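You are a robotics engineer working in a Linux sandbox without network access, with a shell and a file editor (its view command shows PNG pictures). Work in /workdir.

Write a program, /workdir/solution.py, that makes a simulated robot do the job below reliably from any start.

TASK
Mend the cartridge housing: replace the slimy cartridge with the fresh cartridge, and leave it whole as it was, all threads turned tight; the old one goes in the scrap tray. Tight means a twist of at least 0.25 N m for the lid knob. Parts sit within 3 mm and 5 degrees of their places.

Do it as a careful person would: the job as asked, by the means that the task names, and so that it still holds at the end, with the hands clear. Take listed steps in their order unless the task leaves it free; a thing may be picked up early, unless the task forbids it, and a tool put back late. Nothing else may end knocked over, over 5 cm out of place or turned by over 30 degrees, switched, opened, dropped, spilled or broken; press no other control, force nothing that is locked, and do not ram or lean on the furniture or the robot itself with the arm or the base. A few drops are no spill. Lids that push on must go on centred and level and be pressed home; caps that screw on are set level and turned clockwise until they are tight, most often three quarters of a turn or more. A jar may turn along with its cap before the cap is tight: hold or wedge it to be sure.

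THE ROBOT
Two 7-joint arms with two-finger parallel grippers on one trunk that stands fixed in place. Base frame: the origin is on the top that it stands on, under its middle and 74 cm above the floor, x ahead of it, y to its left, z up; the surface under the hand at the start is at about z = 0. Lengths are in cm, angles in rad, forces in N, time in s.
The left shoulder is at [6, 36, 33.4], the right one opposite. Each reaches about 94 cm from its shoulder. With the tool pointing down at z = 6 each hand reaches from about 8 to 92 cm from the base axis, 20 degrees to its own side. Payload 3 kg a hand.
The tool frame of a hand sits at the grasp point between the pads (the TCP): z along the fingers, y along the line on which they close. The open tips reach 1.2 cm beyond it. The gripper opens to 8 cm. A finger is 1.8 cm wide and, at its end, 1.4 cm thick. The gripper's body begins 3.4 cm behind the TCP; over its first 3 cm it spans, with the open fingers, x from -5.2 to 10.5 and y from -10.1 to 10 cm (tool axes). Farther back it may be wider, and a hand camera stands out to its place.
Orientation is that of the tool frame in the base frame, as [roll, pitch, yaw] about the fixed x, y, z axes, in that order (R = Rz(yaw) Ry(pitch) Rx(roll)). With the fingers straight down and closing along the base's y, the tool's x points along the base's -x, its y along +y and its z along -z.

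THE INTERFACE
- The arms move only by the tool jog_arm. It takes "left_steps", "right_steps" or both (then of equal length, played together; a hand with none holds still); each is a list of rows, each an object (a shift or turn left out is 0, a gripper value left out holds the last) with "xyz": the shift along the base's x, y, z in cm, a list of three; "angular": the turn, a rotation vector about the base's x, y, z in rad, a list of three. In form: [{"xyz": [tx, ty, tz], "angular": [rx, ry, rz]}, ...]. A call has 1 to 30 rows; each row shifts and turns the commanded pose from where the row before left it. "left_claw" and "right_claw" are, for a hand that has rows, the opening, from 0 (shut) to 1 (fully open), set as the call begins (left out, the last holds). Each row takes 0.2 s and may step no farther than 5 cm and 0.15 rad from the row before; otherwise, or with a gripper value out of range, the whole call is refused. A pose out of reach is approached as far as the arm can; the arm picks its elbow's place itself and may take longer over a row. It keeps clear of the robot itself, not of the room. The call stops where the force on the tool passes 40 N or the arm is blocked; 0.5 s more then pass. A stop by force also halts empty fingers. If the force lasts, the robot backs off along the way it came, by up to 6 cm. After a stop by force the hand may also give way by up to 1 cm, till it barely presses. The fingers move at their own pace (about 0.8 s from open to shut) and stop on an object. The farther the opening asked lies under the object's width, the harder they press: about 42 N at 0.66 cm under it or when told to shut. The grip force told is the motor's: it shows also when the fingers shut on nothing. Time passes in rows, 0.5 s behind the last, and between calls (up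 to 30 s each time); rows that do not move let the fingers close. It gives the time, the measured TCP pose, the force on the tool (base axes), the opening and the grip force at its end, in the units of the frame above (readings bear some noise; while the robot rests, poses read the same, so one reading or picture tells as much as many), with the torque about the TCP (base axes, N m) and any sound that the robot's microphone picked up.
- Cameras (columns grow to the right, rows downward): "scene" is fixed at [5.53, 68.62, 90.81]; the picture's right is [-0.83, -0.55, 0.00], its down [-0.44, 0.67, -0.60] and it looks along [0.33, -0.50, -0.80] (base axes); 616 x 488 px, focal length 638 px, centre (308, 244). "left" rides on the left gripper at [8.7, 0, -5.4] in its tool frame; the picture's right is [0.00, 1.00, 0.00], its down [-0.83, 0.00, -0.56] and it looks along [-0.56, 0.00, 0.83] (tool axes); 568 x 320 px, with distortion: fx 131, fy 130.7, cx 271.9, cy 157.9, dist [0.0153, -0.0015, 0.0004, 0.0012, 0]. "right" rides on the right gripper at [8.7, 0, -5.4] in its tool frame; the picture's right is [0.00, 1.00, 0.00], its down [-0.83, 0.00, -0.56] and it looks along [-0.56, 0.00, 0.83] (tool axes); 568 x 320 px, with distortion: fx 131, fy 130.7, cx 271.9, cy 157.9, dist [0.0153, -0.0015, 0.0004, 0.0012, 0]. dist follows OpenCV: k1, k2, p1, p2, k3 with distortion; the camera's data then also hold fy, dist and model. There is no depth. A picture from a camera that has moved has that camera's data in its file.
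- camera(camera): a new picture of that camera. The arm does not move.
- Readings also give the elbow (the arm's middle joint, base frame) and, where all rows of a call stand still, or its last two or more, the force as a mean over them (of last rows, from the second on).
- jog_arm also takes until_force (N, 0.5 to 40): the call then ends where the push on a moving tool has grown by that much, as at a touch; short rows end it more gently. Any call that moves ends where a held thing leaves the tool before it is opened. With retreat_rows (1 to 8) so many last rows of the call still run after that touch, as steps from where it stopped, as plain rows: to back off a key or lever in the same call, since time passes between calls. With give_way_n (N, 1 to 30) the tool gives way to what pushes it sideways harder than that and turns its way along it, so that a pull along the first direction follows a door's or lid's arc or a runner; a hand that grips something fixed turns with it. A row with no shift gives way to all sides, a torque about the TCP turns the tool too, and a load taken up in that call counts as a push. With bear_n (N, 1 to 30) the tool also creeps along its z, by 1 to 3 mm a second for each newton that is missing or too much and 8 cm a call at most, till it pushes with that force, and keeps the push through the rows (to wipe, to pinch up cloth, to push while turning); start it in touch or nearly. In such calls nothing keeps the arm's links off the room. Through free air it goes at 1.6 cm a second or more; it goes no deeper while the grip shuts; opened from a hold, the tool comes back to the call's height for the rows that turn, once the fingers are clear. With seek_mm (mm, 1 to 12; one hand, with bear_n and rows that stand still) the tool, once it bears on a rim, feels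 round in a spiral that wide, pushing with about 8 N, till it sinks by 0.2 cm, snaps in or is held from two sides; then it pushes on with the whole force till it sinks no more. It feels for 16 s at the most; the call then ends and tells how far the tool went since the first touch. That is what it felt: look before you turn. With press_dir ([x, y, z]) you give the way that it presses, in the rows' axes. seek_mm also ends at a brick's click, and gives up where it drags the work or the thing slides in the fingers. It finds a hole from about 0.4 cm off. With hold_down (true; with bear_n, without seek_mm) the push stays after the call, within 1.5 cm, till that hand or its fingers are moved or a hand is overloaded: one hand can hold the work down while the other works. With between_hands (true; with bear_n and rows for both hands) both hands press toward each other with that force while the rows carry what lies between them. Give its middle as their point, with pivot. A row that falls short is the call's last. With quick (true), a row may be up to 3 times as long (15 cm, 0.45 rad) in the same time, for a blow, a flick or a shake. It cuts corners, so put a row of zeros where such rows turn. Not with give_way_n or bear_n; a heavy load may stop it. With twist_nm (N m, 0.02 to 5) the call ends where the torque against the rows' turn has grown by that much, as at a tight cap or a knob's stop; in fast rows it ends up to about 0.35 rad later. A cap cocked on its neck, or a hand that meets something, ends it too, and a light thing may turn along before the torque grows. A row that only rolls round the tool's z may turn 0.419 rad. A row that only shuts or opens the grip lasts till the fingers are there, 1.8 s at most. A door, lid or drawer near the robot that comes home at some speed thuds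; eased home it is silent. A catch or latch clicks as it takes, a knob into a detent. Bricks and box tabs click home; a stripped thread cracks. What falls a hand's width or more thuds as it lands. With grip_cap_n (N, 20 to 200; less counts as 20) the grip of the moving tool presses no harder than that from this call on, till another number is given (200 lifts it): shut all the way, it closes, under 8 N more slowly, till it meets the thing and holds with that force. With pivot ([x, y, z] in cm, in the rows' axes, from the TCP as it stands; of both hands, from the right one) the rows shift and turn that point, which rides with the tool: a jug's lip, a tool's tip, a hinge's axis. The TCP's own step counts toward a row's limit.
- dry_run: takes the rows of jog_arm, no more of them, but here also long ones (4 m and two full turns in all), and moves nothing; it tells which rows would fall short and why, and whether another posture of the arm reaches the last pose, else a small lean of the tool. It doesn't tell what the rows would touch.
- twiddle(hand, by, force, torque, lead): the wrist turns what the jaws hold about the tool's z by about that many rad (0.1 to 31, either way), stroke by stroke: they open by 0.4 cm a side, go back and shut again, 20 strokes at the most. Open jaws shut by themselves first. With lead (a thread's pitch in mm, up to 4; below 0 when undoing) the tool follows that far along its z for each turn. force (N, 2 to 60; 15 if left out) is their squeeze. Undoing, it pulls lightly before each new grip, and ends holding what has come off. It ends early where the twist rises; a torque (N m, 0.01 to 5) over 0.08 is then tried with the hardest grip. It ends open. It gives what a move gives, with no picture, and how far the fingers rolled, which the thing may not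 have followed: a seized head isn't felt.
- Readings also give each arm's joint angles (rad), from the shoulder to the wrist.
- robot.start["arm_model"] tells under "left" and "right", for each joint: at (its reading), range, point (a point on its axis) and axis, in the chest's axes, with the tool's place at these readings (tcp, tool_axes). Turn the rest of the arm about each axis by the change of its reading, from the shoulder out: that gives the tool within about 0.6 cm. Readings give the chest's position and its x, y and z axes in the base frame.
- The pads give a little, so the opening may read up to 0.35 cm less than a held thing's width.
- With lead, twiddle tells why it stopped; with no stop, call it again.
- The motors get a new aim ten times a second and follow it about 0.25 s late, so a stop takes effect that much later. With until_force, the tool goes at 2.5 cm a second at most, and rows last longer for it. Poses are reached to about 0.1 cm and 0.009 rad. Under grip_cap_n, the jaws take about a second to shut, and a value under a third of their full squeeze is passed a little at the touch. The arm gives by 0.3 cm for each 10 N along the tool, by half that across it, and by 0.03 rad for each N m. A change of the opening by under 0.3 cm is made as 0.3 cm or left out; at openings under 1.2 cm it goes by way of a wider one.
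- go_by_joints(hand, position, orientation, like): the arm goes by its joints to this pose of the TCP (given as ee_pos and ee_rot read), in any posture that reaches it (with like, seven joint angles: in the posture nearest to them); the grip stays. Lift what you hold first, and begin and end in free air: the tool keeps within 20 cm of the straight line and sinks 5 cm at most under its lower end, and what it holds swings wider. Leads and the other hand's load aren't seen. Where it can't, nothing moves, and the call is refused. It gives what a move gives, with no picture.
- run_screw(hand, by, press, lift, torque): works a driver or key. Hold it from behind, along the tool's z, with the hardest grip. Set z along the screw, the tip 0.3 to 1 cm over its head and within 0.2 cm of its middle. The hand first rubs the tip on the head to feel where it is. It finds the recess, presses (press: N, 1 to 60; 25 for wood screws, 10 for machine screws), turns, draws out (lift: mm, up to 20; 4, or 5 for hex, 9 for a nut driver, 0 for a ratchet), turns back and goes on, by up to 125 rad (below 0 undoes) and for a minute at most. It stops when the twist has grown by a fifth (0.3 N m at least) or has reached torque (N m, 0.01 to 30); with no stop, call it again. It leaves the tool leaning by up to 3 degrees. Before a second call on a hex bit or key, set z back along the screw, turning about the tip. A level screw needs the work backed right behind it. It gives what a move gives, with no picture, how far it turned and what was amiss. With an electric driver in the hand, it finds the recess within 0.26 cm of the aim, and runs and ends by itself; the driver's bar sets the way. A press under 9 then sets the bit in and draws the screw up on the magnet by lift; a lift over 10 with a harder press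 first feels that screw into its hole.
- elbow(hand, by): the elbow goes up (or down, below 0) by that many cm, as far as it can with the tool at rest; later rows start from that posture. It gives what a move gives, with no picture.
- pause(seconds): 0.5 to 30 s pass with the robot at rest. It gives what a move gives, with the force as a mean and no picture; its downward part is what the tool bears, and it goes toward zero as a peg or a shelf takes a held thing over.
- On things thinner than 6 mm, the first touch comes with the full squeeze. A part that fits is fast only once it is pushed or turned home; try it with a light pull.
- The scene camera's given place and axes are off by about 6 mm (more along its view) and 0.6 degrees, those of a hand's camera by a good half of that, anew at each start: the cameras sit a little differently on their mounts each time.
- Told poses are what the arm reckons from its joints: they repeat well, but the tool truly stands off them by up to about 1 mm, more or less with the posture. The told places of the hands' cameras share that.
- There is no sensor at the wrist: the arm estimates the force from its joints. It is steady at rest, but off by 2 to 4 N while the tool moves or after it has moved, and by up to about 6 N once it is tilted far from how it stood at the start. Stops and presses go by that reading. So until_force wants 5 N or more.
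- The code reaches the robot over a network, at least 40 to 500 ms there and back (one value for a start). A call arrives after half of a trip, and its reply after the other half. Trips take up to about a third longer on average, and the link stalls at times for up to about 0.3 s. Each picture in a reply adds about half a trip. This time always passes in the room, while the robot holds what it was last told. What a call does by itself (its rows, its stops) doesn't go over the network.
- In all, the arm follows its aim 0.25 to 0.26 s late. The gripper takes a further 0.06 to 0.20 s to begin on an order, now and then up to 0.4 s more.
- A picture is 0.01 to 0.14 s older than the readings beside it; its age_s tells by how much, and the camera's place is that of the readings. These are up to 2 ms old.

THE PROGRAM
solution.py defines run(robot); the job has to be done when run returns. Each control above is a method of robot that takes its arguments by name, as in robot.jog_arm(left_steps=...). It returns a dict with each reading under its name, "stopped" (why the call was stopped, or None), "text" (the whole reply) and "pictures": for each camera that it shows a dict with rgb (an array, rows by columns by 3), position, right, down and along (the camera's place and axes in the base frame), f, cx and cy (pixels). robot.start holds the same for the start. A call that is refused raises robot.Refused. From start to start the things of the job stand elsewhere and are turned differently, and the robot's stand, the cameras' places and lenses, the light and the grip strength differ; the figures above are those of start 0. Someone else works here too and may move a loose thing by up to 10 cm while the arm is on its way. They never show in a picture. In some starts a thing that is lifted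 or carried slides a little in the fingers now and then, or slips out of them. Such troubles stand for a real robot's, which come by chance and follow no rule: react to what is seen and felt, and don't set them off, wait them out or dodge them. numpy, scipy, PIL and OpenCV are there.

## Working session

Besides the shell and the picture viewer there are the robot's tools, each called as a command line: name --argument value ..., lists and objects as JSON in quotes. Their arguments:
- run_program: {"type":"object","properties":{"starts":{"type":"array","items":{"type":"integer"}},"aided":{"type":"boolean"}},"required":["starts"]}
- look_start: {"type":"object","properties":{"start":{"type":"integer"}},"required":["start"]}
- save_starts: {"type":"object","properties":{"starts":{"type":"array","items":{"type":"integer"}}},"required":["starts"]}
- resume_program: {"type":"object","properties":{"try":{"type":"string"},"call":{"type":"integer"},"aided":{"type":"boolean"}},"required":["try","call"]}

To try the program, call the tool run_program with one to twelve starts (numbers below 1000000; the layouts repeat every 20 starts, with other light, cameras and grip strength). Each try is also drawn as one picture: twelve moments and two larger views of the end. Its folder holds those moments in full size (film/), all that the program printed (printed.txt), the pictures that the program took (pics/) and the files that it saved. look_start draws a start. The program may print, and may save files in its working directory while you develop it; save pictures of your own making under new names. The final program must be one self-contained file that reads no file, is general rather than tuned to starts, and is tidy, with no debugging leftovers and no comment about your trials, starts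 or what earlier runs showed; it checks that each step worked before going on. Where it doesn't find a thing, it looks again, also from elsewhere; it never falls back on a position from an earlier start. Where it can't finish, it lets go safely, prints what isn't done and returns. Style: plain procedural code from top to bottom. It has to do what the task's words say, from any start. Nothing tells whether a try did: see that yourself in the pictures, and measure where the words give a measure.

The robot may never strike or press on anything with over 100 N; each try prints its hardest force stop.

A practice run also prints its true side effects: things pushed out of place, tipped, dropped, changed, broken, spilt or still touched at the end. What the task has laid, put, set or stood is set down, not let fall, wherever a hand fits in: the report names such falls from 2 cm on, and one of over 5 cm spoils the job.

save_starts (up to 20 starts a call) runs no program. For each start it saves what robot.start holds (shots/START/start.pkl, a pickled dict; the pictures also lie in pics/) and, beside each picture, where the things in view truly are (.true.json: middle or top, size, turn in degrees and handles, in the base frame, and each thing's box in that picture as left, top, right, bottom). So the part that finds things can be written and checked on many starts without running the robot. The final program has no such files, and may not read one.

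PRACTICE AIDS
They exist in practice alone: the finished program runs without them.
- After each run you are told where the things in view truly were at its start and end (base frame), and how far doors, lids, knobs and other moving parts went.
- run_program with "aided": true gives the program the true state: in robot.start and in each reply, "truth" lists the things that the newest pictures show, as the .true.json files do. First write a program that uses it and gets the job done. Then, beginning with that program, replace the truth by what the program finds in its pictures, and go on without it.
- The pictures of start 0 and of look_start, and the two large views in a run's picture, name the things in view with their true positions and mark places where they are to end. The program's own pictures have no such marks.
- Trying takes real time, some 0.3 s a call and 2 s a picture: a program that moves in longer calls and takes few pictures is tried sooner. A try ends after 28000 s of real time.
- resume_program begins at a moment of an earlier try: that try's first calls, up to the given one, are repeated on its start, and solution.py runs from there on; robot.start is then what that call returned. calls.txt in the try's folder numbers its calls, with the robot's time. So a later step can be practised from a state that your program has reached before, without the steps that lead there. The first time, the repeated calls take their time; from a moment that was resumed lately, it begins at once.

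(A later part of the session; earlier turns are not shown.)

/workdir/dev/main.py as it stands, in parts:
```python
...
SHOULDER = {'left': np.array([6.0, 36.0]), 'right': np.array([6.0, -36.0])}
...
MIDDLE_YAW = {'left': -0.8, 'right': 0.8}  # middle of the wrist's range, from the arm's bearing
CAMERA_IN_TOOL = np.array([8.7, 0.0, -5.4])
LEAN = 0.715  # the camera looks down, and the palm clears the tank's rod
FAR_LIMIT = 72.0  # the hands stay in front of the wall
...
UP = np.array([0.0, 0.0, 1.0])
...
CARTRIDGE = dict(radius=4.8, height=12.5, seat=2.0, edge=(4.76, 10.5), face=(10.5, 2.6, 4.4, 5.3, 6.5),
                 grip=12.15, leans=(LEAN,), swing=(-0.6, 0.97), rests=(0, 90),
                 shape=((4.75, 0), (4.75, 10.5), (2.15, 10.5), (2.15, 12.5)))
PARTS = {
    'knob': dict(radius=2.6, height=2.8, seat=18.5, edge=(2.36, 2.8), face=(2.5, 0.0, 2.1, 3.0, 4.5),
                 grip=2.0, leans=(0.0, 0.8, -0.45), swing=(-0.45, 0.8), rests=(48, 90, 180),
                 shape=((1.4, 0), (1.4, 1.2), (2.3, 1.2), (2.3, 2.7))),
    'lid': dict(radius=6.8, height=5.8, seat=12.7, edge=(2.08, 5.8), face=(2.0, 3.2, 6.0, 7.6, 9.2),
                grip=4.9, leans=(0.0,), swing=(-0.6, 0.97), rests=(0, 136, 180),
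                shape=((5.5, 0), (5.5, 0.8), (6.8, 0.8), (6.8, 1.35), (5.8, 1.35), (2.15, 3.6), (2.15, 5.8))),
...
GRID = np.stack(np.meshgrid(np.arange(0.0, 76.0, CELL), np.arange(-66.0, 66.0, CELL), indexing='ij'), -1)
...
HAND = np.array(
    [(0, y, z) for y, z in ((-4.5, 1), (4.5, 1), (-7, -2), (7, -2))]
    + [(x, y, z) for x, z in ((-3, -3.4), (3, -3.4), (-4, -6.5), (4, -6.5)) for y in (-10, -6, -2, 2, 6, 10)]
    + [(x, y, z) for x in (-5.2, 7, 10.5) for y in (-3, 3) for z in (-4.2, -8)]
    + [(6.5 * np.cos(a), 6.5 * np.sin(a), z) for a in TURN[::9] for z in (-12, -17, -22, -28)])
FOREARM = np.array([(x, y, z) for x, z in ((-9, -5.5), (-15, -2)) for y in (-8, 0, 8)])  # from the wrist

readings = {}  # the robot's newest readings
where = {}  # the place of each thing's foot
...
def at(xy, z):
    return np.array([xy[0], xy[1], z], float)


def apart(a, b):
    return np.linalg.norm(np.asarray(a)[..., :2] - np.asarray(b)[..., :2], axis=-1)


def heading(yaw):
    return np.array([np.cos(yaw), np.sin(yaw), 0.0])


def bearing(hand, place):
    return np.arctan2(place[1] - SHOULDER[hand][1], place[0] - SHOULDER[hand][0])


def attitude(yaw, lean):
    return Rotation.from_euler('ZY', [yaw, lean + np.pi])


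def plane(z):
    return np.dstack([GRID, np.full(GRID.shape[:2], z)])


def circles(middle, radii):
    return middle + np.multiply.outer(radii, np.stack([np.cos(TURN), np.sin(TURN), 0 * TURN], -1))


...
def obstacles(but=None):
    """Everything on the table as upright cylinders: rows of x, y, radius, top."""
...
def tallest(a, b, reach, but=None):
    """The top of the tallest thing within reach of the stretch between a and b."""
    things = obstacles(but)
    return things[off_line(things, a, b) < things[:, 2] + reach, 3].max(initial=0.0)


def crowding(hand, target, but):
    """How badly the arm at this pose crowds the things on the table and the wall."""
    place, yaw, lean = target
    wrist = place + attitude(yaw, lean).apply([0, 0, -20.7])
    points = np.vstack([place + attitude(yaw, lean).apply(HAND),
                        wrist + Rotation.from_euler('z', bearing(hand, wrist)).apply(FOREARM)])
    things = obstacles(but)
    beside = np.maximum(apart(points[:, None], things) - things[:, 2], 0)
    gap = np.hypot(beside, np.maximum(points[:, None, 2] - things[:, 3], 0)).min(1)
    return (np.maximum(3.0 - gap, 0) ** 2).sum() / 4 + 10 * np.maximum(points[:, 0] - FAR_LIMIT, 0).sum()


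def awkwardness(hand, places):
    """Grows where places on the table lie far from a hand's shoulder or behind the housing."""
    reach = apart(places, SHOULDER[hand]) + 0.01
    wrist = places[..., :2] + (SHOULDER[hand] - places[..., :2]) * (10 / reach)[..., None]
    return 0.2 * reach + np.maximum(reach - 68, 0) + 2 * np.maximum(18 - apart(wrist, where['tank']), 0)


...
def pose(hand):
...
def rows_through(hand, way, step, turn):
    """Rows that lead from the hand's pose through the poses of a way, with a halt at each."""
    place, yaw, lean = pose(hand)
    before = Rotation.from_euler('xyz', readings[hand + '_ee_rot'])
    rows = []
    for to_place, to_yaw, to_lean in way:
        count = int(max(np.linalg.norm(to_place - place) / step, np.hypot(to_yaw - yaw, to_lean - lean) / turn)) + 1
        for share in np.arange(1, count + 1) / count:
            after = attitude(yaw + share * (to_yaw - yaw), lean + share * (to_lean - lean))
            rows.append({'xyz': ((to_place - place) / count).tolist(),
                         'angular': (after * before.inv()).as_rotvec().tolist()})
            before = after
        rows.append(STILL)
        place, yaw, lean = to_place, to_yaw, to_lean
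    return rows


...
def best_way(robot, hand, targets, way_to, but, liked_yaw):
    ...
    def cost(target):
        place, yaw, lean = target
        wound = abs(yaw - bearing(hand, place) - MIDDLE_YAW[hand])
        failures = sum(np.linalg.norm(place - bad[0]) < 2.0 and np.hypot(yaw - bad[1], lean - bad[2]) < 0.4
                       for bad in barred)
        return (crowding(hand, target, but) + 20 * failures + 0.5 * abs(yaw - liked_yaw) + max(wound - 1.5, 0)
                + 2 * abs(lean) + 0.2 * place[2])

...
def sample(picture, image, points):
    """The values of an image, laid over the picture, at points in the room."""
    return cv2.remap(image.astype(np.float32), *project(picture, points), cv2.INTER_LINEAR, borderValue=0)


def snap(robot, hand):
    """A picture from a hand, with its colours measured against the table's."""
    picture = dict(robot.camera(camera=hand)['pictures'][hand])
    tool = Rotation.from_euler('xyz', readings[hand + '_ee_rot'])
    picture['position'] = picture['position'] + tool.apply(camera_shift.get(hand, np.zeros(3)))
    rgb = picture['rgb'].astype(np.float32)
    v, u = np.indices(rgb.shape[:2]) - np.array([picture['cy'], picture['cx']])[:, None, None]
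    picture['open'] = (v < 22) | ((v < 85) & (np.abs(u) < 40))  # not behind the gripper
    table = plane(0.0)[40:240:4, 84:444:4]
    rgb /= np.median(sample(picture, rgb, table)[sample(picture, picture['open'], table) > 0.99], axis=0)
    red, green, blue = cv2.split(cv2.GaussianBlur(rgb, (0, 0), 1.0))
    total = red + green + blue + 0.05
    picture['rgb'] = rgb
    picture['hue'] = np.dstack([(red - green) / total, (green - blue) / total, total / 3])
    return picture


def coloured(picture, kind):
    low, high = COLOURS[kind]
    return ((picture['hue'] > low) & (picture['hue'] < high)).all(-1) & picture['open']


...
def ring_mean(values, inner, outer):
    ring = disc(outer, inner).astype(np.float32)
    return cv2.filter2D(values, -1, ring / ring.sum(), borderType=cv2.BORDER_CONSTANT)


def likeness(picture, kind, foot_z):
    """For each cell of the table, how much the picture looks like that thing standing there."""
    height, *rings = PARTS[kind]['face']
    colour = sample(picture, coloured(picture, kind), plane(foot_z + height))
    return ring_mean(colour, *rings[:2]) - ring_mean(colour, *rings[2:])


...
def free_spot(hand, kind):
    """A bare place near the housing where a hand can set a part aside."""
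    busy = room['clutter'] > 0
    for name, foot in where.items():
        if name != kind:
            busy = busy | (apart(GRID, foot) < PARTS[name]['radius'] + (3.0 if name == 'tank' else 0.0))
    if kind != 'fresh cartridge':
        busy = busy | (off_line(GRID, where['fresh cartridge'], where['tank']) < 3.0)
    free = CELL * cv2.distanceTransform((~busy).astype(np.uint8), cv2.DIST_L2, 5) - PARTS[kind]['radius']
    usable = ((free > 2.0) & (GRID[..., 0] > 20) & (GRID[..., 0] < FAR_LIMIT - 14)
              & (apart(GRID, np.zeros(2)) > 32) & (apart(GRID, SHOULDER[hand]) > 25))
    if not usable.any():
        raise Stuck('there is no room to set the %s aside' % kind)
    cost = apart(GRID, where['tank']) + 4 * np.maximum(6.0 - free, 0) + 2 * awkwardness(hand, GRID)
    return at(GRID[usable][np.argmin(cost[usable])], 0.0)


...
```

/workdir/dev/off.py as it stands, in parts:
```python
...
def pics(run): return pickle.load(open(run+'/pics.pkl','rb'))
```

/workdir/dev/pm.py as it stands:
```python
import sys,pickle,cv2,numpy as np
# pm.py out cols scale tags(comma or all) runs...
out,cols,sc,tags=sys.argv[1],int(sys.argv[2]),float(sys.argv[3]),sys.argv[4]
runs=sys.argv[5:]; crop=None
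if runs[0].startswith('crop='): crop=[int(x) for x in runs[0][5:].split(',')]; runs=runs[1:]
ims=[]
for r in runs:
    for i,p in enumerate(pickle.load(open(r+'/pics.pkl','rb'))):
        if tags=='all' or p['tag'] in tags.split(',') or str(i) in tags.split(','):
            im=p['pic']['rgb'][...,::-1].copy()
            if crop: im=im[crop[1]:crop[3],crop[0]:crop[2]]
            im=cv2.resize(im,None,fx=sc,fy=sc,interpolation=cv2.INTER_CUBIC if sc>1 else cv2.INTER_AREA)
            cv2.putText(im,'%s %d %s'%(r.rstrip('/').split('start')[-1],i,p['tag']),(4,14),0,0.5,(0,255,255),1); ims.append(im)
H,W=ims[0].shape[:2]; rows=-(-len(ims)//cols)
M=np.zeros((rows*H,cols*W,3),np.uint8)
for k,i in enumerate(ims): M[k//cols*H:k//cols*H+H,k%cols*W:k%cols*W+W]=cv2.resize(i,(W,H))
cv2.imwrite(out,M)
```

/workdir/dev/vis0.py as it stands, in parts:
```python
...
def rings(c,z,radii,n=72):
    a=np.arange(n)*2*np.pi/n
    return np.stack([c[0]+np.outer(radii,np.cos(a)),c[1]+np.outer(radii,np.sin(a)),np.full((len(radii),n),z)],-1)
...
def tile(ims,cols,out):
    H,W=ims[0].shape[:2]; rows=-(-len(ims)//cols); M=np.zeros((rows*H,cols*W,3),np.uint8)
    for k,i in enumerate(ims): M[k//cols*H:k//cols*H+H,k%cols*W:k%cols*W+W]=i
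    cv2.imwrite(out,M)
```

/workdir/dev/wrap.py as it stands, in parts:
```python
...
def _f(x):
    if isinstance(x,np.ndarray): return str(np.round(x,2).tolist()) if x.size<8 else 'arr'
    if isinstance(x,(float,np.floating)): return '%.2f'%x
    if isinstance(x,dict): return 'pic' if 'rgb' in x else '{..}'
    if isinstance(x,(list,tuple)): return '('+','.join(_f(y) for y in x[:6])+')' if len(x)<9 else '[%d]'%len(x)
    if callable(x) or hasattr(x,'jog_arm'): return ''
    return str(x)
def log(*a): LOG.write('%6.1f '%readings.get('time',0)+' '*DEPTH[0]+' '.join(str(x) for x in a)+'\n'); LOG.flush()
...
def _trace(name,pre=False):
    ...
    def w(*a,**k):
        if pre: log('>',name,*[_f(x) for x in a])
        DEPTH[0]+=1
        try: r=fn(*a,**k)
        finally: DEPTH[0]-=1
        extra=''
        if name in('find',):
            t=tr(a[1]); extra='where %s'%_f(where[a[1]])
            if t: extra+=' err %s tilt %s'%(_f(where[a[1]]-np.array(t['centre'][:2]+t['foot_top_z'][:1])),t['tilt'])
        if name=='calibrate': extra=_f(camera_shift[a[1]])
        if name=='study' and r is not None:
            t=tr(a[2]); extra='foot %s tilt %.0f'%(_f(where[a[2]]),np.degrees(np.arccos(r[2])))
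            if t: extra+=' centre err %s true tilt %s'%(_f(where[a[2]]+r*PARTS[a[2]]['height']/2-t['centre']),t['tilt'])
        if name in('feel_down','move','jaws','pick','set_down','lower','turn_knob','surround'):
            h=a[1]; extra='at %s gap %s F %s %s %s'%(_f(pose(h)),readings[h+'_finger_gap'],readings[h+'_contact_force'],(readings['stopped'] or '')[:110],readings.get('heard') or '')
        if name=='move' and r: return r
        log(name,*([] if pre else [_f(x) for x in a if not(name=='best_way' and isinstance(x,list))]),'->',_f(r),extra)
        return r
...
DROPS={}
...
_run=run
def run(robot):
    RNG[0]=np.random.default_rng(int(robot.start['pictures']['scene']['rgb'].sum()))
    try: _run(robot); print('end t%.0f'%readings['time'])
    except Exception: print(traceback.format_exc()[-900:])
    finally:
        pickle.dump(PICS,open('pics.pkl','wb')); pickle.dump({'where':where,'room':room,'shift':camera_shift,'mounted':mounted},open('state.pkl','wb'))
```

resume_program --try "023_start1" --call 51 --aided true

```text
start 1: the program ran to its end; ended at 262 s after 14 calls; force stops 0; side effects: none; picture: runs/024_start1/film.png
truly, at the start (base frame, cm): fresh cartridge middle [42.3, -32.7, 6.3], turned -35.0 degrees; housing lid middle [35.0, 0.0, 15.6], turned -90.0 degrees; lid knob middle [35.0, 0.0, 19.9], turned -90.0 degrees; scrap top [30.9, 29.1, 0.4], turned -72.0 degrees; leaflet middle [59.2, 17.7, 13.3], turned -84.0 degrees; scrap tray middle [30.9, 29.1, 1.5], turned -72.0 degrees
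truly, at the end (base frame, cm): fresh cartridge middle [42.3, -32.7, 6.3], turned -35.0 degrees; housing lid middle [35.0, 0.0, 15.6], turned -90.0 degrees; lid knob middle [27.0, -17.2, 1.4], turned -45.0 degrees; scrap top [30.9, 29.1, 0.4], turned -72.0 degrees; housing tank middle [35.0, 0.0, 9.9], turned -90.0 degrees; leaflet middle [59.2, 17.7, 13.3], turned -84.0 degrees; spacer comb middle [18.0, 16.0, 1.0], turned -99.0 degrees; scrap tray middle [30.9, 29.1, 1.5], turned -72.0 degrees
start 230.2 [32.1 -0.  26.3] [3.14 0.72] [-0.17 -1.05  1.44  2.71  0.79  0.5  -2.53] [-19.09, -23.5, 50.09] 
elbow 232.9 [32.1 -0.  26.3] [3.14 0.72] [ 0.55 -0.34  0.52  2.69 -0.93  0.57 -1.32] [0.69, -34.49, 65.59] 
3]
right_contact_force: [1.1, 0.4, -1.1]
right_moment: [-0.02, -0.04, -0.09]
right_finger_gap: 7.95
right_grip_force: 0.0
right_joint angles: [0.548, -0.339, 0.517, 2.69, -0.927, 0.572, -1.316]
right_elbow: [0.69, -34.49, 65.59]
right hand out of reach, approached as far as the arm can: row 1
chest position: [0.02, 0.01, 33.39]
chest axes: [[1.0, 0.0001, 0.0], [-0.0001, 1.0, 0.0], [0.0, 0.0, 1.0]]
elbow 233.9 [32.1 -0.  26.3] [3.14 0.72] [ 0.55 -0.34  0.52  2.69 -0.92  0.57 -1.32] [0.69, -34.49, 65.59] 
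move 236.9 [35. -0. 32.] [2.1  0.71] [ 0.48 -0.02  0.64  2.14 -0.56  1.48 -0.79] [9.1, -28.83, 65.12] 
  elbow 237.9 [35. -0. 32.] [2.1  0.71] [ 0.48 -0.02  0.64  2.14 -0.56  1.48 -0.79] [9.1, -28.83, 65.12] 
move 241.5 [35. -0. 32.] [0.8  0.72] [ 0.42  0.25  0.49  1.8  -0.02  1.84  0.14] [17.9, -26.41, 62.29] 
  elbow 242.4 [35. -0. 32.] [0.8  0.72] [ 0.42  0.25  0.49  1.8  -0.02  1.84  0.14] [17.9, -26.41, 62.29] 
move 245.9 [35.  -0.1 32. ] [-0.5   0.71] [ 0.29 -0.08  0.35  2.23  0.67  1.39  0.87] [10.11, -31.81, 65.51] 
  elbow 246.9 [35.  -0.1 32. ] [-0.5   0.71] [ 0.29 -0.08  0.35  2.23  0.67  1.39  0.87] [10.2, -31.82, 65.49] 
move 250.8 [34.9  0.1 32. ] [0.8 0. ] [ 0.44 -0.26  0.44  2.37  0.13  1.02 -0.  ] [3.6, -33.33, 65.9] 
  elbow 251.7 [35.   0.1 32. ] [0.8 0. ] [ 0.44 -0.26  0.44  2.37  0.13  1.02 -0.  ] [3.6, -33.33, 65.9] 
move 256.0 [35.  -0.  31.9] [2.4  0.71] [ 0.58 -0.14  0.55  2.29 -0.64  1.26 -1.  ] [5.83, -31.01, 65.69] 
  elbow 256.9 [35.  -0.  31.9] [2.4  0.71] [ 0.58 -0.14  0.55  2.29 -0.64  1.26 -1.  ] [5.83, -31.01, 65.69] 
move 261.2 [35. -0. 32.] [0.8  0.01] [ 0.44 -0.26  0.43  2.37  0.13  1.03 -0.01] [3.6, -33.3, 65.89] 
  elbow 262.1 [35. -0. 32.] [0.8  0.01] [ 0.44 -0.26  0.43  2.37  0.13  1.03 -0.01] [3.6, -33.3, 65.89]
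```

```bash
cd /workdir && python dev/pm.py pics/m.png 3 1 8,11,14,9,10,15 runs/023_start1; awk '$1>=305 && $1<=330' runs/023_start1/log.txt | grep -E "best_guess|snap|measure|blocked" | cut -c1-220
```

```text
 305.4   snap 13 right [30.23, 4.48, 54.59] 0.26
 305.4   best_guess (pic,pic) lid 200.00 -> (0.90,[54.25, -18.25, 0.0]) 
 316.4    move  right (([52.74, -15.63, 13.02],2.09,0.71)) 1.00 -> False at ([52.87, -15.46, 15.06],2.09,0.71) gap 8.01 F [0.0, 1.7, 0.6] stopped in row 12 (right hand): the arm was blocked (forearm on something outside)
 317.4    move  right (([52.74, -15.63, 13.02],2.09,0.71)) 1.00 -> False at ([52.92, -15.43, 14.97],2.09,0.71) gap 8.01 F [0.0, 1.9, 0.4] stopped in row 2 (right hand): the arm was blocked (forearm on something outside);
 317.4   feel_down  right ([52.74, -15.63, 13.02],2.09,0.71) -> False at ([52.92, -15.43, 14.97],2.09,0.71) gap 8.01 F [0.0, 1.9, 0.4] stopped in row 2 (right hand): the arm was blocked (forearm on something outside); th
 317.4   snap 14 right [53.82, -18.11, 25.19] 2.09
 317.4   best_guess (pic) lid 25.00 -> (0.78,[55.25, -17.75, 0.0]) 
 317.4   measure pic lid [55.25, -17.75, 0.0] -> ([55.18, -17.95, -0.08],-0.47) 
 329.7    snap 15 left [34.91, -0.08, 35.89] -2.09
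 329.7    best_guess (pic) tank 13.00 -> (0.83,[34.5, -0.25, 0.0]) 
 329.7    measure pic tank [34.5, -0.25, 0.0] -> ([34.53, -0.07, -0.24],-0.35) 
```

View /workdir/pics/m.png

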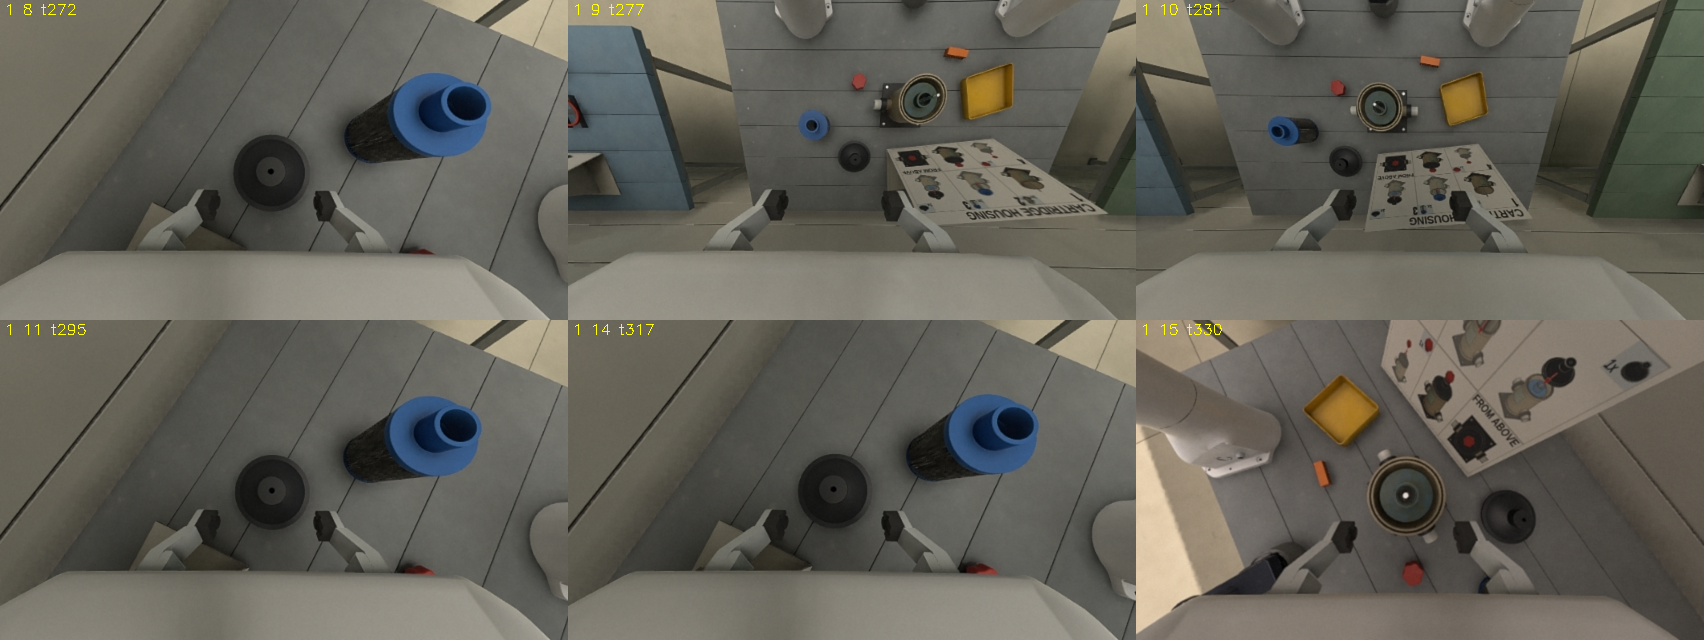

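```bash
cd /workdir && cat > /tmp/t8.py <<'EOF'
import sys; sys.path.insert(0,'dev'); from off import *
P=pics('runs/023_start1'); ims=[]
for i in (8,11,14):
    p=pic(P[i]); h=p['hue']
    for r in (3.5,4.5,5.5,6.3,8,9,12):
        v=M.sample(p,h,M.circles(np.array([55.1,-17.9,2.0]),np.array([r])))[0]
        print(i,r,np.round(np.percentile(v,[10,50,90],axis=0).T,3).tolist())
    ims.append((M.coloured(p,'lid')*255).astype(np.uint8)[...,None].repeat(3,-1))
tile(ims,3,'pics/m.png')
EOF
python /tmp/t8.py
```

```text
8 3.5 [[0.04, 0.044, 0.049], [0.005, 0.012, 0.023], [0.278, 0.342, 0.453]]
8 4.5 [[0.038, 0.042, 0.046], [0.004, 0.013, 0.025], [0.288, 0.343, 0.425]]
8 5.5 [[0.041, 0.045, 0.048], [0.007, 0.015, 0.025], [0.288, 0.333, 0.439]]
8 6.3 [[0.045, 0.05, 0.054], [0.01, 0.014, 0.018], [0.389, 0.461, 0.768]]
8 8 [[0.049, 0.05, 0.051], [0.014, 0.016, 0.021], [0.717, 0.982, 1.069]]
8 9 [[0.048, 0.05, 0.052], [0.015, 0.017, 0.022], [0.715, 0.994, 1.134]]
8 12 [[0.047, 0.049, 0.055], [0.015, 0.018, 0.026], [0.506, 0.961, 1.158]]
11 3.5 [[0.029, 0.033, 0.038], [0.005, 0.013, 0.024], [0.271, 0.33, 0.44]]
11 4.5 [[0.028, 0.032, 0.037], [0.003, 0.013, 0.022], [0.274, 0.328, 0.408]]
11 5.5 [[0.029, 0.033, 0.039], [0.006, 0.016, 0.026], [0.274, 0.322, 0.407]]
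11 6.3 [[0.035, 0.04, 0.043], [0.009, 0.013, 0.02], [0.375, 0.459, 0.757]]
11 8 [[0.037, 0.039, 0.04], [0.013, 0.016, 0.02], [0.706, 0.973, 1.05]]
11 9 [[0.037, 0.039, 0.041], [0.014, 0.016, 0.021], [0.709, 0.99, 1.111]]
11 12 [[0.037, 0.039, 0.043], [0.014, 0.017, 0.028], [0.476, 0.931, 1.137]]
14 3.5 [[0.023, 0.027, 0.03], [0.006, 0.014, 0.023], [0.262, 0.323, 0.441]]
14 4.5 [[0.02, 0.025, 0.032], [0.005, 0.011, 0.024], [0.274, 0.323, 0.401]]
14 5.5 [[0.022, 0.026, 0.032], [0.006, 0.017, 0.027], [0.273, 0.32, 0.412]]
14 6.3 [[0.027, 0.033, 0.036], [0.011, 0.014, 0.022], [0.372, 0.452, 0.751]]
14 8 [[0.029, 0.032, 0.034], [0.014, 0.016, 0.021], [0.704, 0.965, 1.041]]
14 9 [[0.029, 0.031, 0.033], [0.014, 0.017, 0.021], [0.71, 0.985, 1.089]]
14 12 [[0.029, 0.032, 0.038], [0.014, 0.018, 0.03], [0.464, 0.911, 1.118]]
```

```bash
cd /workdir && python - <<'EOF'
s=open('dev/main.py').read()
def rep(a,b,cnt=1):
    global s
    assert s.count(a)==cnt,(a,s.count(a))
    s=s.replace(a,b)
def cut(a,b,new):
    global s
    i=s.index(a); j=s.index(b,i) if b else len(s)
    s=s[:i]+new+s[j:]
rep('''    rgb /= np.median(sample(picture, rgb, table)[sample(picture, picture['open'], table) > 0.99], axis=0)
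''','''    colours = sample(picture, rgb, table)[sample(picture, picture['open'], table) > 0.99] + 0.1
    brightness = colours.mean(1, keepdims=True)
    rgb /= np.median(colours / brightness, axis=0) * np.median(brightness)
''')
rep("FOREARM = np.array([(x, y, z) for x, z in ((-9, -5.5), (-15, -2)) for y in (-8, 0, 8)])  # from the wrist\n",
    "FOREARM = np.array([(x, y, -5.5) for x in (0, -10, -20) for y in (-8, 0, 8)])  # its underside, from the wrist\n")
rep("LEAN = 0.715","SHOULDER_HEIGHT, UPPER_ARM, LOWER_ARM = 33.4, 32.7, 39.3\nLEAN = 0.715")
cut("def crowding(","    things = obstacles(but)\n    beside",'''def arm(hand, target):
    """The elbow at its highest, the wrist and the forearm's attitude for a pose of the hand."""
    shoulder, back = at(SHOULDER[hand], SHOULDER_HEIGHT), attitude(*target[1:]).apply(-UP)
    wrist = flange = target[0] + 20.7 * back
    for _ in range(3):
        reach, way = np.linalg.norm(wrist - shoulder), bearing(hand, wrist)
        rise = np.arcsin((wrist - shoulder)[2] / reach)
        rise += np.arccos(np.clip((UPPER_ARM ** 2 + reach ** 2 - LOWER_ARM ** 2) / (2 * UPPER_ARM * reach), -1, 1))
        elbow = shoulder + UPPER_ARM * (heading(way) * np.cos(rise) + UP * np.sin(rise))
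        forearm = Rotation.from_euler('ZY', [way, np.arctan2((elbow - wrist)[2], apart(elbow, wrist)) + 0.21])
        across = np.cross(back, np.cross(back, forearm.apply([1, 0, 0])))
        wrist = flange + 8.8 * across / np.linalg.norm(across)
    return elbow, wrist, forearm


def strain(hand, target):
    """Grows as the hand comes in line with the forearm, or its roll nears the end of its range."""
    place, yaw, lean = target
    bend = -arm(hand, target)[2].apply(UP) @ attitude(yaw, lean).apply(UP)
    return 25 * max(0.6 - bend, 0) + max(abs(yaw - bearing(hand, place) - MIDDLE_YAW[hand]) - 1.5, 0)


def crowding(hand, target, but):
    """How badly the arm at this pose crowds the things on the table and the wall."""
    _, wrist, forearm = arm(hand, target)
    points = np.vstack([target[0] + attitude(*target[1:]).apply(HAND), wrist + forearm.apply(FOREARM)])
''')
rep('''        wound = abs(yaw - bearing(hand, place) - MIDDLE_YAW[hand])
''','')
rep('''        return (crowding(hand, target, but) + 20 * failures + 0.5 * abs(yaw - liked_yaw) + max(wound - 1.5, 0)
                + 2 * abs(lean) + 0.2 * place[2])''','''        return (crowding(hand, target, but) + strain(hand, target) + 20 * failures
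                + 0.5 * abs(yaw - liked_yaw) + 2 * abs(lean) + 0.2 * place[2])''')
rep('''    place, yaw, lean = pose(hand)
    return np.linalg.norm(place - way[-1][0]) < 0.5''','''    if readings[hand + '_elbow'][2] < arm(hand, pose(hand))[0][2] - 3.0:
        readings.update(robot.elbow(hand=hand, by=30))
    place, yaw, lean = pose(hand)
    return np.linalg.norm(place - way[-1][0]) < 0.5''')
rep('''"""Grows where places on the table lie far from a hand's shoulder or behind the housing."""''','''"""Grows where places on the table lie far from a hand's shoulder, too near it or behind the housing."""''')
rep('''    return 0.2 * reach + np.maximum(reach - 68, 0) + 2 * np.maximum(18 - apart(wrist, where['tank']), 0)''',
'''    return (0.2 * reach + 2 * np.abs(reach - np.clip(reach, 35, 68))
            + 2 * np.maximum(18 - apart(wrist, where['tank']), 0))''')
rep('''    usable = ((free > 2.0) & (GRID[..., 0] > 20) & (GRID[..., 0] < FAR_LIMIT - 14)
              & (apart(GRID, np.zeros(2)) > 32) & (apart(GRID, SHOULDER[hand]) > 25))''','''    usable = (free > 2.0) & (GRID[..., 0] > 24) & (GRID[..., 0] < FAR_LIMIT - 16)''')
open('dev/main.py','w').write(s)
EOF
cat > /tmp/t9.py <<'EOF'
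import sys; sys.path.insert(0,'dev'); from off import *
for p,yaw,lean,e,j in (((32.1,0,26.3),3.14,.72,(0.69,-34.49,65.59),(-.93,.57)),((35,0,32),2.1,.71,(9.1,-28.83,65.12),(-.56,1.48)),((35,0,32),.8,.72,(17.9,-26.4,62.29),(0,1.84)),((35,0,32),-.5,.71,(10.1,-31.8,65.5),(.67,1.39)),((35,0,32),.8,0,(3.6,-33.3,65.9),(.13,1.02)),((57.69,-.9,40.89),0,0,(18.1,-28.19,62.7),(0,1.33)),((27,-17.25,2),1.3,0,0,(0,0)),((25.75,-20.5,2),1.3,0,0,(0,0)),((24.4,-15.7,10),2.62,.71,0,(0,0)),((13,-21,12.15),1.1,.71,0,(0,0)),((13,-21,12.15),0,.71,0,(0,0)),((20,0,20.7),1.2,0,0,(0,0)),((25,-10,20.7),1.2,0,0,(0,0))):
    t=(np.array(p,float),yaw,lean); el,w,f=M.arm('right',t)
    print(p,yaw,lean,el,e,'bend %.2f'%(-f.apply(M.UP)@M.attitude(yaw,lean).apply(M.UP)),'true %.2f'%(np.cos(j[0])*np.sin(j[1])),'strain %.1f'%M.strain('right',t),w)
worst=[]
for run in sorted(glob.glob('runs/023_start*')):
    for i,p in enumerate(pics(run)):
        q=pic(p); t=M.plane(0.0)[40:240:2,84:444:2]; v=M.sample(q,q['hue'],t)[M.sample(q,q['open'],t)>.99]
        H,a,b=np.histogram2d(v[:,0],v[:,1],bins=40,range=[[-.1,.1]]*2); k=np.unravel_index(H.argmax(),H.shape)
        m=(np.abs(v[:,0]-a[k[0]]-.0025)<.01)&(np.abs(v[:,1]-b[k[1]]-.0025)<.01)
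        worst.append((round(float(max(abs(a[k[0]]+.0025),abs(b[k[1]]+.0025))),3),round(float(np.median(v[m,2])),2),round(float(m.mean()),2),run[5:],i))
print(sorted(worst)[-6:]); print(sorted(worst,key=lambda x:x[1])[:3],sorted(worst,key=lambda x:x[1])[-3:]); print(sorted(worst,key=lambda x:x[2])[:4])
EOF
python /tmp/t9.py; python /tmp/t6.py runs/023_start*
```

```text
(32.1, 0, 26.3) 3.14 0.72 [  5.52 -36.91  66.08] (0.69, -34.49, 65.59) bend 0.29 true 0.32 strain 7.7 [20.87 -8.17 43.99]
(35, 0, 32) 2.1 0.71 [  9.35 -28.94  65.15] (9.1, -28.83, 65.12) bend 0.84 true 0.84 strain 0.0 [25.23  4.43 51.77]
(35, 0, 32) 0.8 0.72 [ 15.66 -24.56  62.47] (17.9, -26.4, 62.29) bend 0.96 true 0.96 strain 0.0 [40.32  4.66 53.35]
(35, 0, 32) -0.5 0.71 [ 10.64 -32.51  65.58] (10.1, -31.8, 65.5) bend 0.78 true 0.77 strain 0.7 [ 39.87 -10.44  51.32]
(35, 0, 32) 0.8 0 [  6.3  -35.63  66.1 ] (3.6, -33.3, 65.9) bend 0.85 true 0.84 strain 0.0 [29.48 -6.85 52.7 ]
(57.69, -0.9, 40.89) 0 0 [ 17.91 -27.91  62.76] (18.1, -28.19, 62.7) bend 0.97 true 0.97 strain 0.0 [50.41 -5.84 61.59]
(27, -17.25, 2) 1.3 0 [ 21.58 -22.09  58.56] 0 bend 0.21 true 0.00 strain 9.8 [ 20.44 -23.11  22.7 ]
(25.75, -20.5, 2) 1.3 0 [ 18.47 -26.21  62.  ] 0 bend -0.20 true 0.00 strain 19.9 [ 32.67 -15.07  22.7 ]
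(24.4, -15.7, 10) 2.62 0.71 [  8.14 -31.59  65.73] 0 bend 0.25 true 0.00 strain 8.8 [ 16.36 -14.97  31.  ]
(13, -21, 12.15) 1.1 0.71 [  6.55 -34.87  66.08] 0 bend 0.89 true 0.00 strain 0.0 [ 16.16 -14.96  33.58]
(13, -21, 12.15) 0 0.71 [  3.61 -38.06  65.95] 0 bend 0.74 true 0.00 strain 0.4 [ 20.09 -23.5   33.35]
(20, 0, 20.7) 1.2 0 [  5.73 -36.7   66.09] 0 bend 0.63 true 0.00 strain 0.0 [16.81 -8.2  41.4 ]
(25, -10, 20.7) 1.2 0 [  1.32 -42.4   65.12] 0 bend 0.65 true 0.00 strain 0.0 [ 19.81 -17.11  41.4 ]
[(0.008, 1.49, 0.52, '023_start5', 21), (0.012, 0.99, 0.4, '023_start9', 10), (0.012, 1.01, 0.39, '023_start4', 9), (0.012, 1.01, 0.4, '023_start19', 9), (0.012, 1.02, 0.41, '023_start19', 10), (0.012, 1.02, 0.41, '023_start8', 10)]
[(0.003, 0.99, 0.66, '023_start5', 1), (0.003, 0.99, 0.61, '023_start9', 1), (0.012, 0.99, 0.4, '023_start9', 10)] [(0.003, 1.18, 0.58, '023_start14', 6), (0.003, 1.2, 0.5, '023_start5', 18), (0.008, 1.49, 0.52, '023_start5', 21)]
[(0.012, 1.01, 0.39, '023_start4', 9), (0.012, 1.01, 0.4, '023_start19', 9), (0.012, 0.99, 0.4, '023_start9', 10), (0.012, 1.02, 0.41, '023_start19', 10)]
runs/023_start0 [34.75  9.75  0.  ] [40.   -8.25  0.  ] [54.25 -2.5   0.  ] ['right', 'right', 'left', 'left']
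runs/023_start1 [35.25 -0.75  0.  ] [ 49.75 -13.25   0.  ] [ 55.5 -25.    0. ] ['right', 'right', 'right', 'right']
runs/023_start10 [25.   -5.25  0.  ] [ 46.5 -13.    0. ] [ 40.75 -41.     0.  ] ['right', 'right', 'right', 'right']
runs/023_start12 [30.5 -5.   0. ] [ 38.25 -22.25   0.  ] [ 52.75 -17.25   0.  ] ['right', 'right', 'left', 'right']
runs/023_start14 [30.25 -5.25  0.  ] [ 38.5  -22.25   0.  ] [ 52.75 -16.25   0.  ] ['right', 'right', 'left', 'right']
runs/023_start18 [25. -5.  0.] [ 37.  -19.5   0. ] [ 50.75 -12.25   0.  ] ['right', 'right', 'left', 'right']
runs/023_start19 [26.  0.  0.] [44.  -9.5  0. ] [ 41.   -37.25   0.  ] ['right', 'right', 'right', 'right']
runs/023_start4 [30.   4.5  0. ] [ 33.25 -14.     0.  ] [ 48.5 -13.5   0. ] ['right', 'right', 'left', 'right']
runs/023_start5 [ 25.5 -10.5   0. ] [ 43.5 -23.    0. ] [ 51.75 -11.     0.  ] ['right', 'right', 'right', 'right']
runs/023_start6 [25.75  4.5   0.  ] [ 32.5 -13.    0. ] [46.5 -6.   0. ] ['right', 'right', 'left', 'left']
runs/023_start8 [29.5   5.25  0.  ] [ 33.75 -13.     0.  ] [48.25 -8.    0.  ] ['right', 'right', 'left', 'right']
runs/023_start9 [ 25.25 -10.25   0.  ] [ 39.  -24.5   0. ] [ 50.25 -14.     0.  ] ['right', 'right', 'left', 'left']
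```

```bash
cd /workdir && python - <<'EOF'
s=open('dev/main.py').read()
def rep(a,b,cnt=1):
    global s
    assert s.count(a)==cnt,(a,s.count(a))
    s=s.replace(a,b)
rep('''far from a hand's shoulder, too near it or behind''','''far from a hand's shoulder or behind''')
rep('''    return (0.2 * reach + 2 * np.abs(reach - np.clip(reach, 35, 68))
            + 2 * np.maximum(18 - apart(wrist, where['tank']), 0))''','''    return 0.2 * reach + 2 * np.maximum(reach - 68, 0) + 2 * np.maximum(18 - apart(wrist, where['tank']), 0)''')
rep('''    cost = apart(GRID, where['tank']) + 4 * np.maximum(6.0 - free, 0) + 2 * awkwardness(hand, GRID)
''','''    cost = (apart(GRID, where['tank']) + 4 * np.maximum(6.0 - free, 0) + 2 * awkwardness(hand, GRID)
            + 6 * np.maximum(36.0 - apart(GRID, SHOULDER[hand]), 0))
''')
rep("grip=4.9, leans=(0.0,)","grip=4.9, leans=(0.0, 0.45)")
open('dev/main.py','w').write(s)
s=open('dev/wrap.py').read()
s=s.replace("extra='at %s gap %s F %s %s %s'%(_f(pose(h)),","extra='at %s j56 %s gap %s F %s %s %s'%(_f(pose(h)),readings[h+'_joint angles'][4:6],")
s=s.replace("    try: _run(robot); print","""    _el=robot.elbow
    def el(**k):
        log('ELBOW',k,readings[k['hand']+'_elbow'],_f(pose(k['hand']))); return _el(**k)
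    _jog=robot.jog_arm
    def jog(**k):
        r=_jog(**k)
        if 'blocked' in (r['stopped'] or ''): print('t%.0f %s'%(r['time'],r['stopped'][:100]))
        return r
    class Rb:
        def __getattr__(s,n): return el if n=='elbow' else jog if n=='jog_arm' else getattr(robot,n)
    try: _run(Rb()); print""")
s+='''
# ---- drops
'''
open('dev/wrap.py','w').write(s)
EOF
python /tmp/t6.py runs/023_start*; cat > dev/drops.py <<'EOF'
DROPS.update({('knob',False):1,('knob',True):2,('old cartridge',False):1,('fresh cartridge',True):1})
DROP_AT={'knob':(0.5,16),'lid':(1,14),'old cartridge':(2,11),'fresh cartridge':(2,11)}
EOF
cat dev/main.py dev/wrap.py dev/drops.py > solution.py
```

```text
runs/023_start0 [34.75  9.75  0.  ] [40.   -8.25  0.  ] [54.25 -2.5   0.  ] ['right', 'right', 'right', 'left']
runs/023_start1 [35.25 -0.75  0.  ] [ 49.75 -13.25   0.  ] [ 55.5 -25.    0. ] ['right', 'right', 'right', 'left']
runs/023_start10 [25.   -5.25  0.  ] [ 46.5 -13.    0. ] [ 41.75 -40.75   0.  ] ['right', 'right', 'right', 'left']
runs/023_start12 [30.5 -5.   0. ] [ 39.25 -21.75   0.  ] [ 53.75 -17.     0.  ] ['right', 'right', 'right', 'left']
runs/023_start14 [30.25 -5.25  0.  ] [ 39.25 -22.     0.  ] [ 53.5  -16.25   0.  ] ['right', 'right', 'right', 'left']
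runs/023_start18 [25. -5.  0.] [ 37.75 -18.75   0.  ] [ 42.  -33.5   0. ] ['right', 'right', 'right', 'left']
runs/023_start19 [26.  0.  0.] [44.  -9.5  0. ] [ 42. -37.   0.] ['right', 'right', 'right', 'left']
runs/023_start4 [30.   4.5  0. ] [ 34.5  -13.75   0.  ] [ 49.75 -13.75   0.  ] ['right', 'right', 'right', 'left']
runs/023_start5 [ 25.5 -10.5   0. ] [ 43.5 -23.    0. ] [ 51.75 -11.     0.  ] ['right', 'right', 'right', 'left']
runs/023_start6 [25.75  4.5   0.  ] [ 33.5  -12.75   0.  ] [47.  -4.5  0. ] ['right', 'right', 'right', 'left']
runs/023_start8 [29.5   5.25  0.  ] [ 33.75 -13.     0.  ] [48.25 -8.    0.  ] ['right', 'right', 'right', 'left']
runs/023_start9 [ 25.25 -10.25   0.  ] [ 40.   -24.25   0.  ] [ 50.5 -13.    0. ] ['right', 'right', 'right', 'left']
```

```bash
cd /workdir && python - <<'EOF'
s=open('dev/main.py').read()
def rep(a,b,cnt=1):
    global s
    assert s.count(a)==cnt,(a,s.count(a))
    s=s.replace(a,b)
rep('''    return ring_mean(colour, *rings[:2]) - ring_mean(colour, *rings[2:])
''','''    standing = ring_mean(colour, *rings[:2]) - ring_mean(colour, *rings[2:])
    if PARTS[kind] is not CARTRIDGE or foot_z > 0:
        return standing
    # On its side, a cartridge shows a dark middle between its coloured ends.
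    ends, dark = (sample(picture, coloured(picture, name), plane(CARTRIDGE['radius'])) for name in (kind, 'dark'))
    body = np.maximum(ends, dark)
    lying = np.minimum(ring_mean(body, 0.0, 4.5) - ring_mean(body, 8.5, 10.0), 6 * ring_mean(ends, 4.0, 7.5))
    return np.maximum(standing, 0.7 * lying)
''')
rep('''looks like that thing standing there."""''','''looks like that thing being there."""''')
open('dev/main.py','w').write(s)
EOF
cat dev/main.py dev/wrap.py dev/drops.py > solution.py; python /tmp/t6.py runs/023_start1 runs/023_start0
```

```text
runs/023_start1 [35.25 -0.75  0.  ] [ 49.75 -13.25   0.  ] [ 55.5 -25.    0. ] ['right', 'right', 'right', 'left']
runs/023_start0 [34.75  9.75  0.  ] [40.   -8.25  0.  ] [54.25 -2.5   0.  ] ['right', 'right', 'right', 'left']
```

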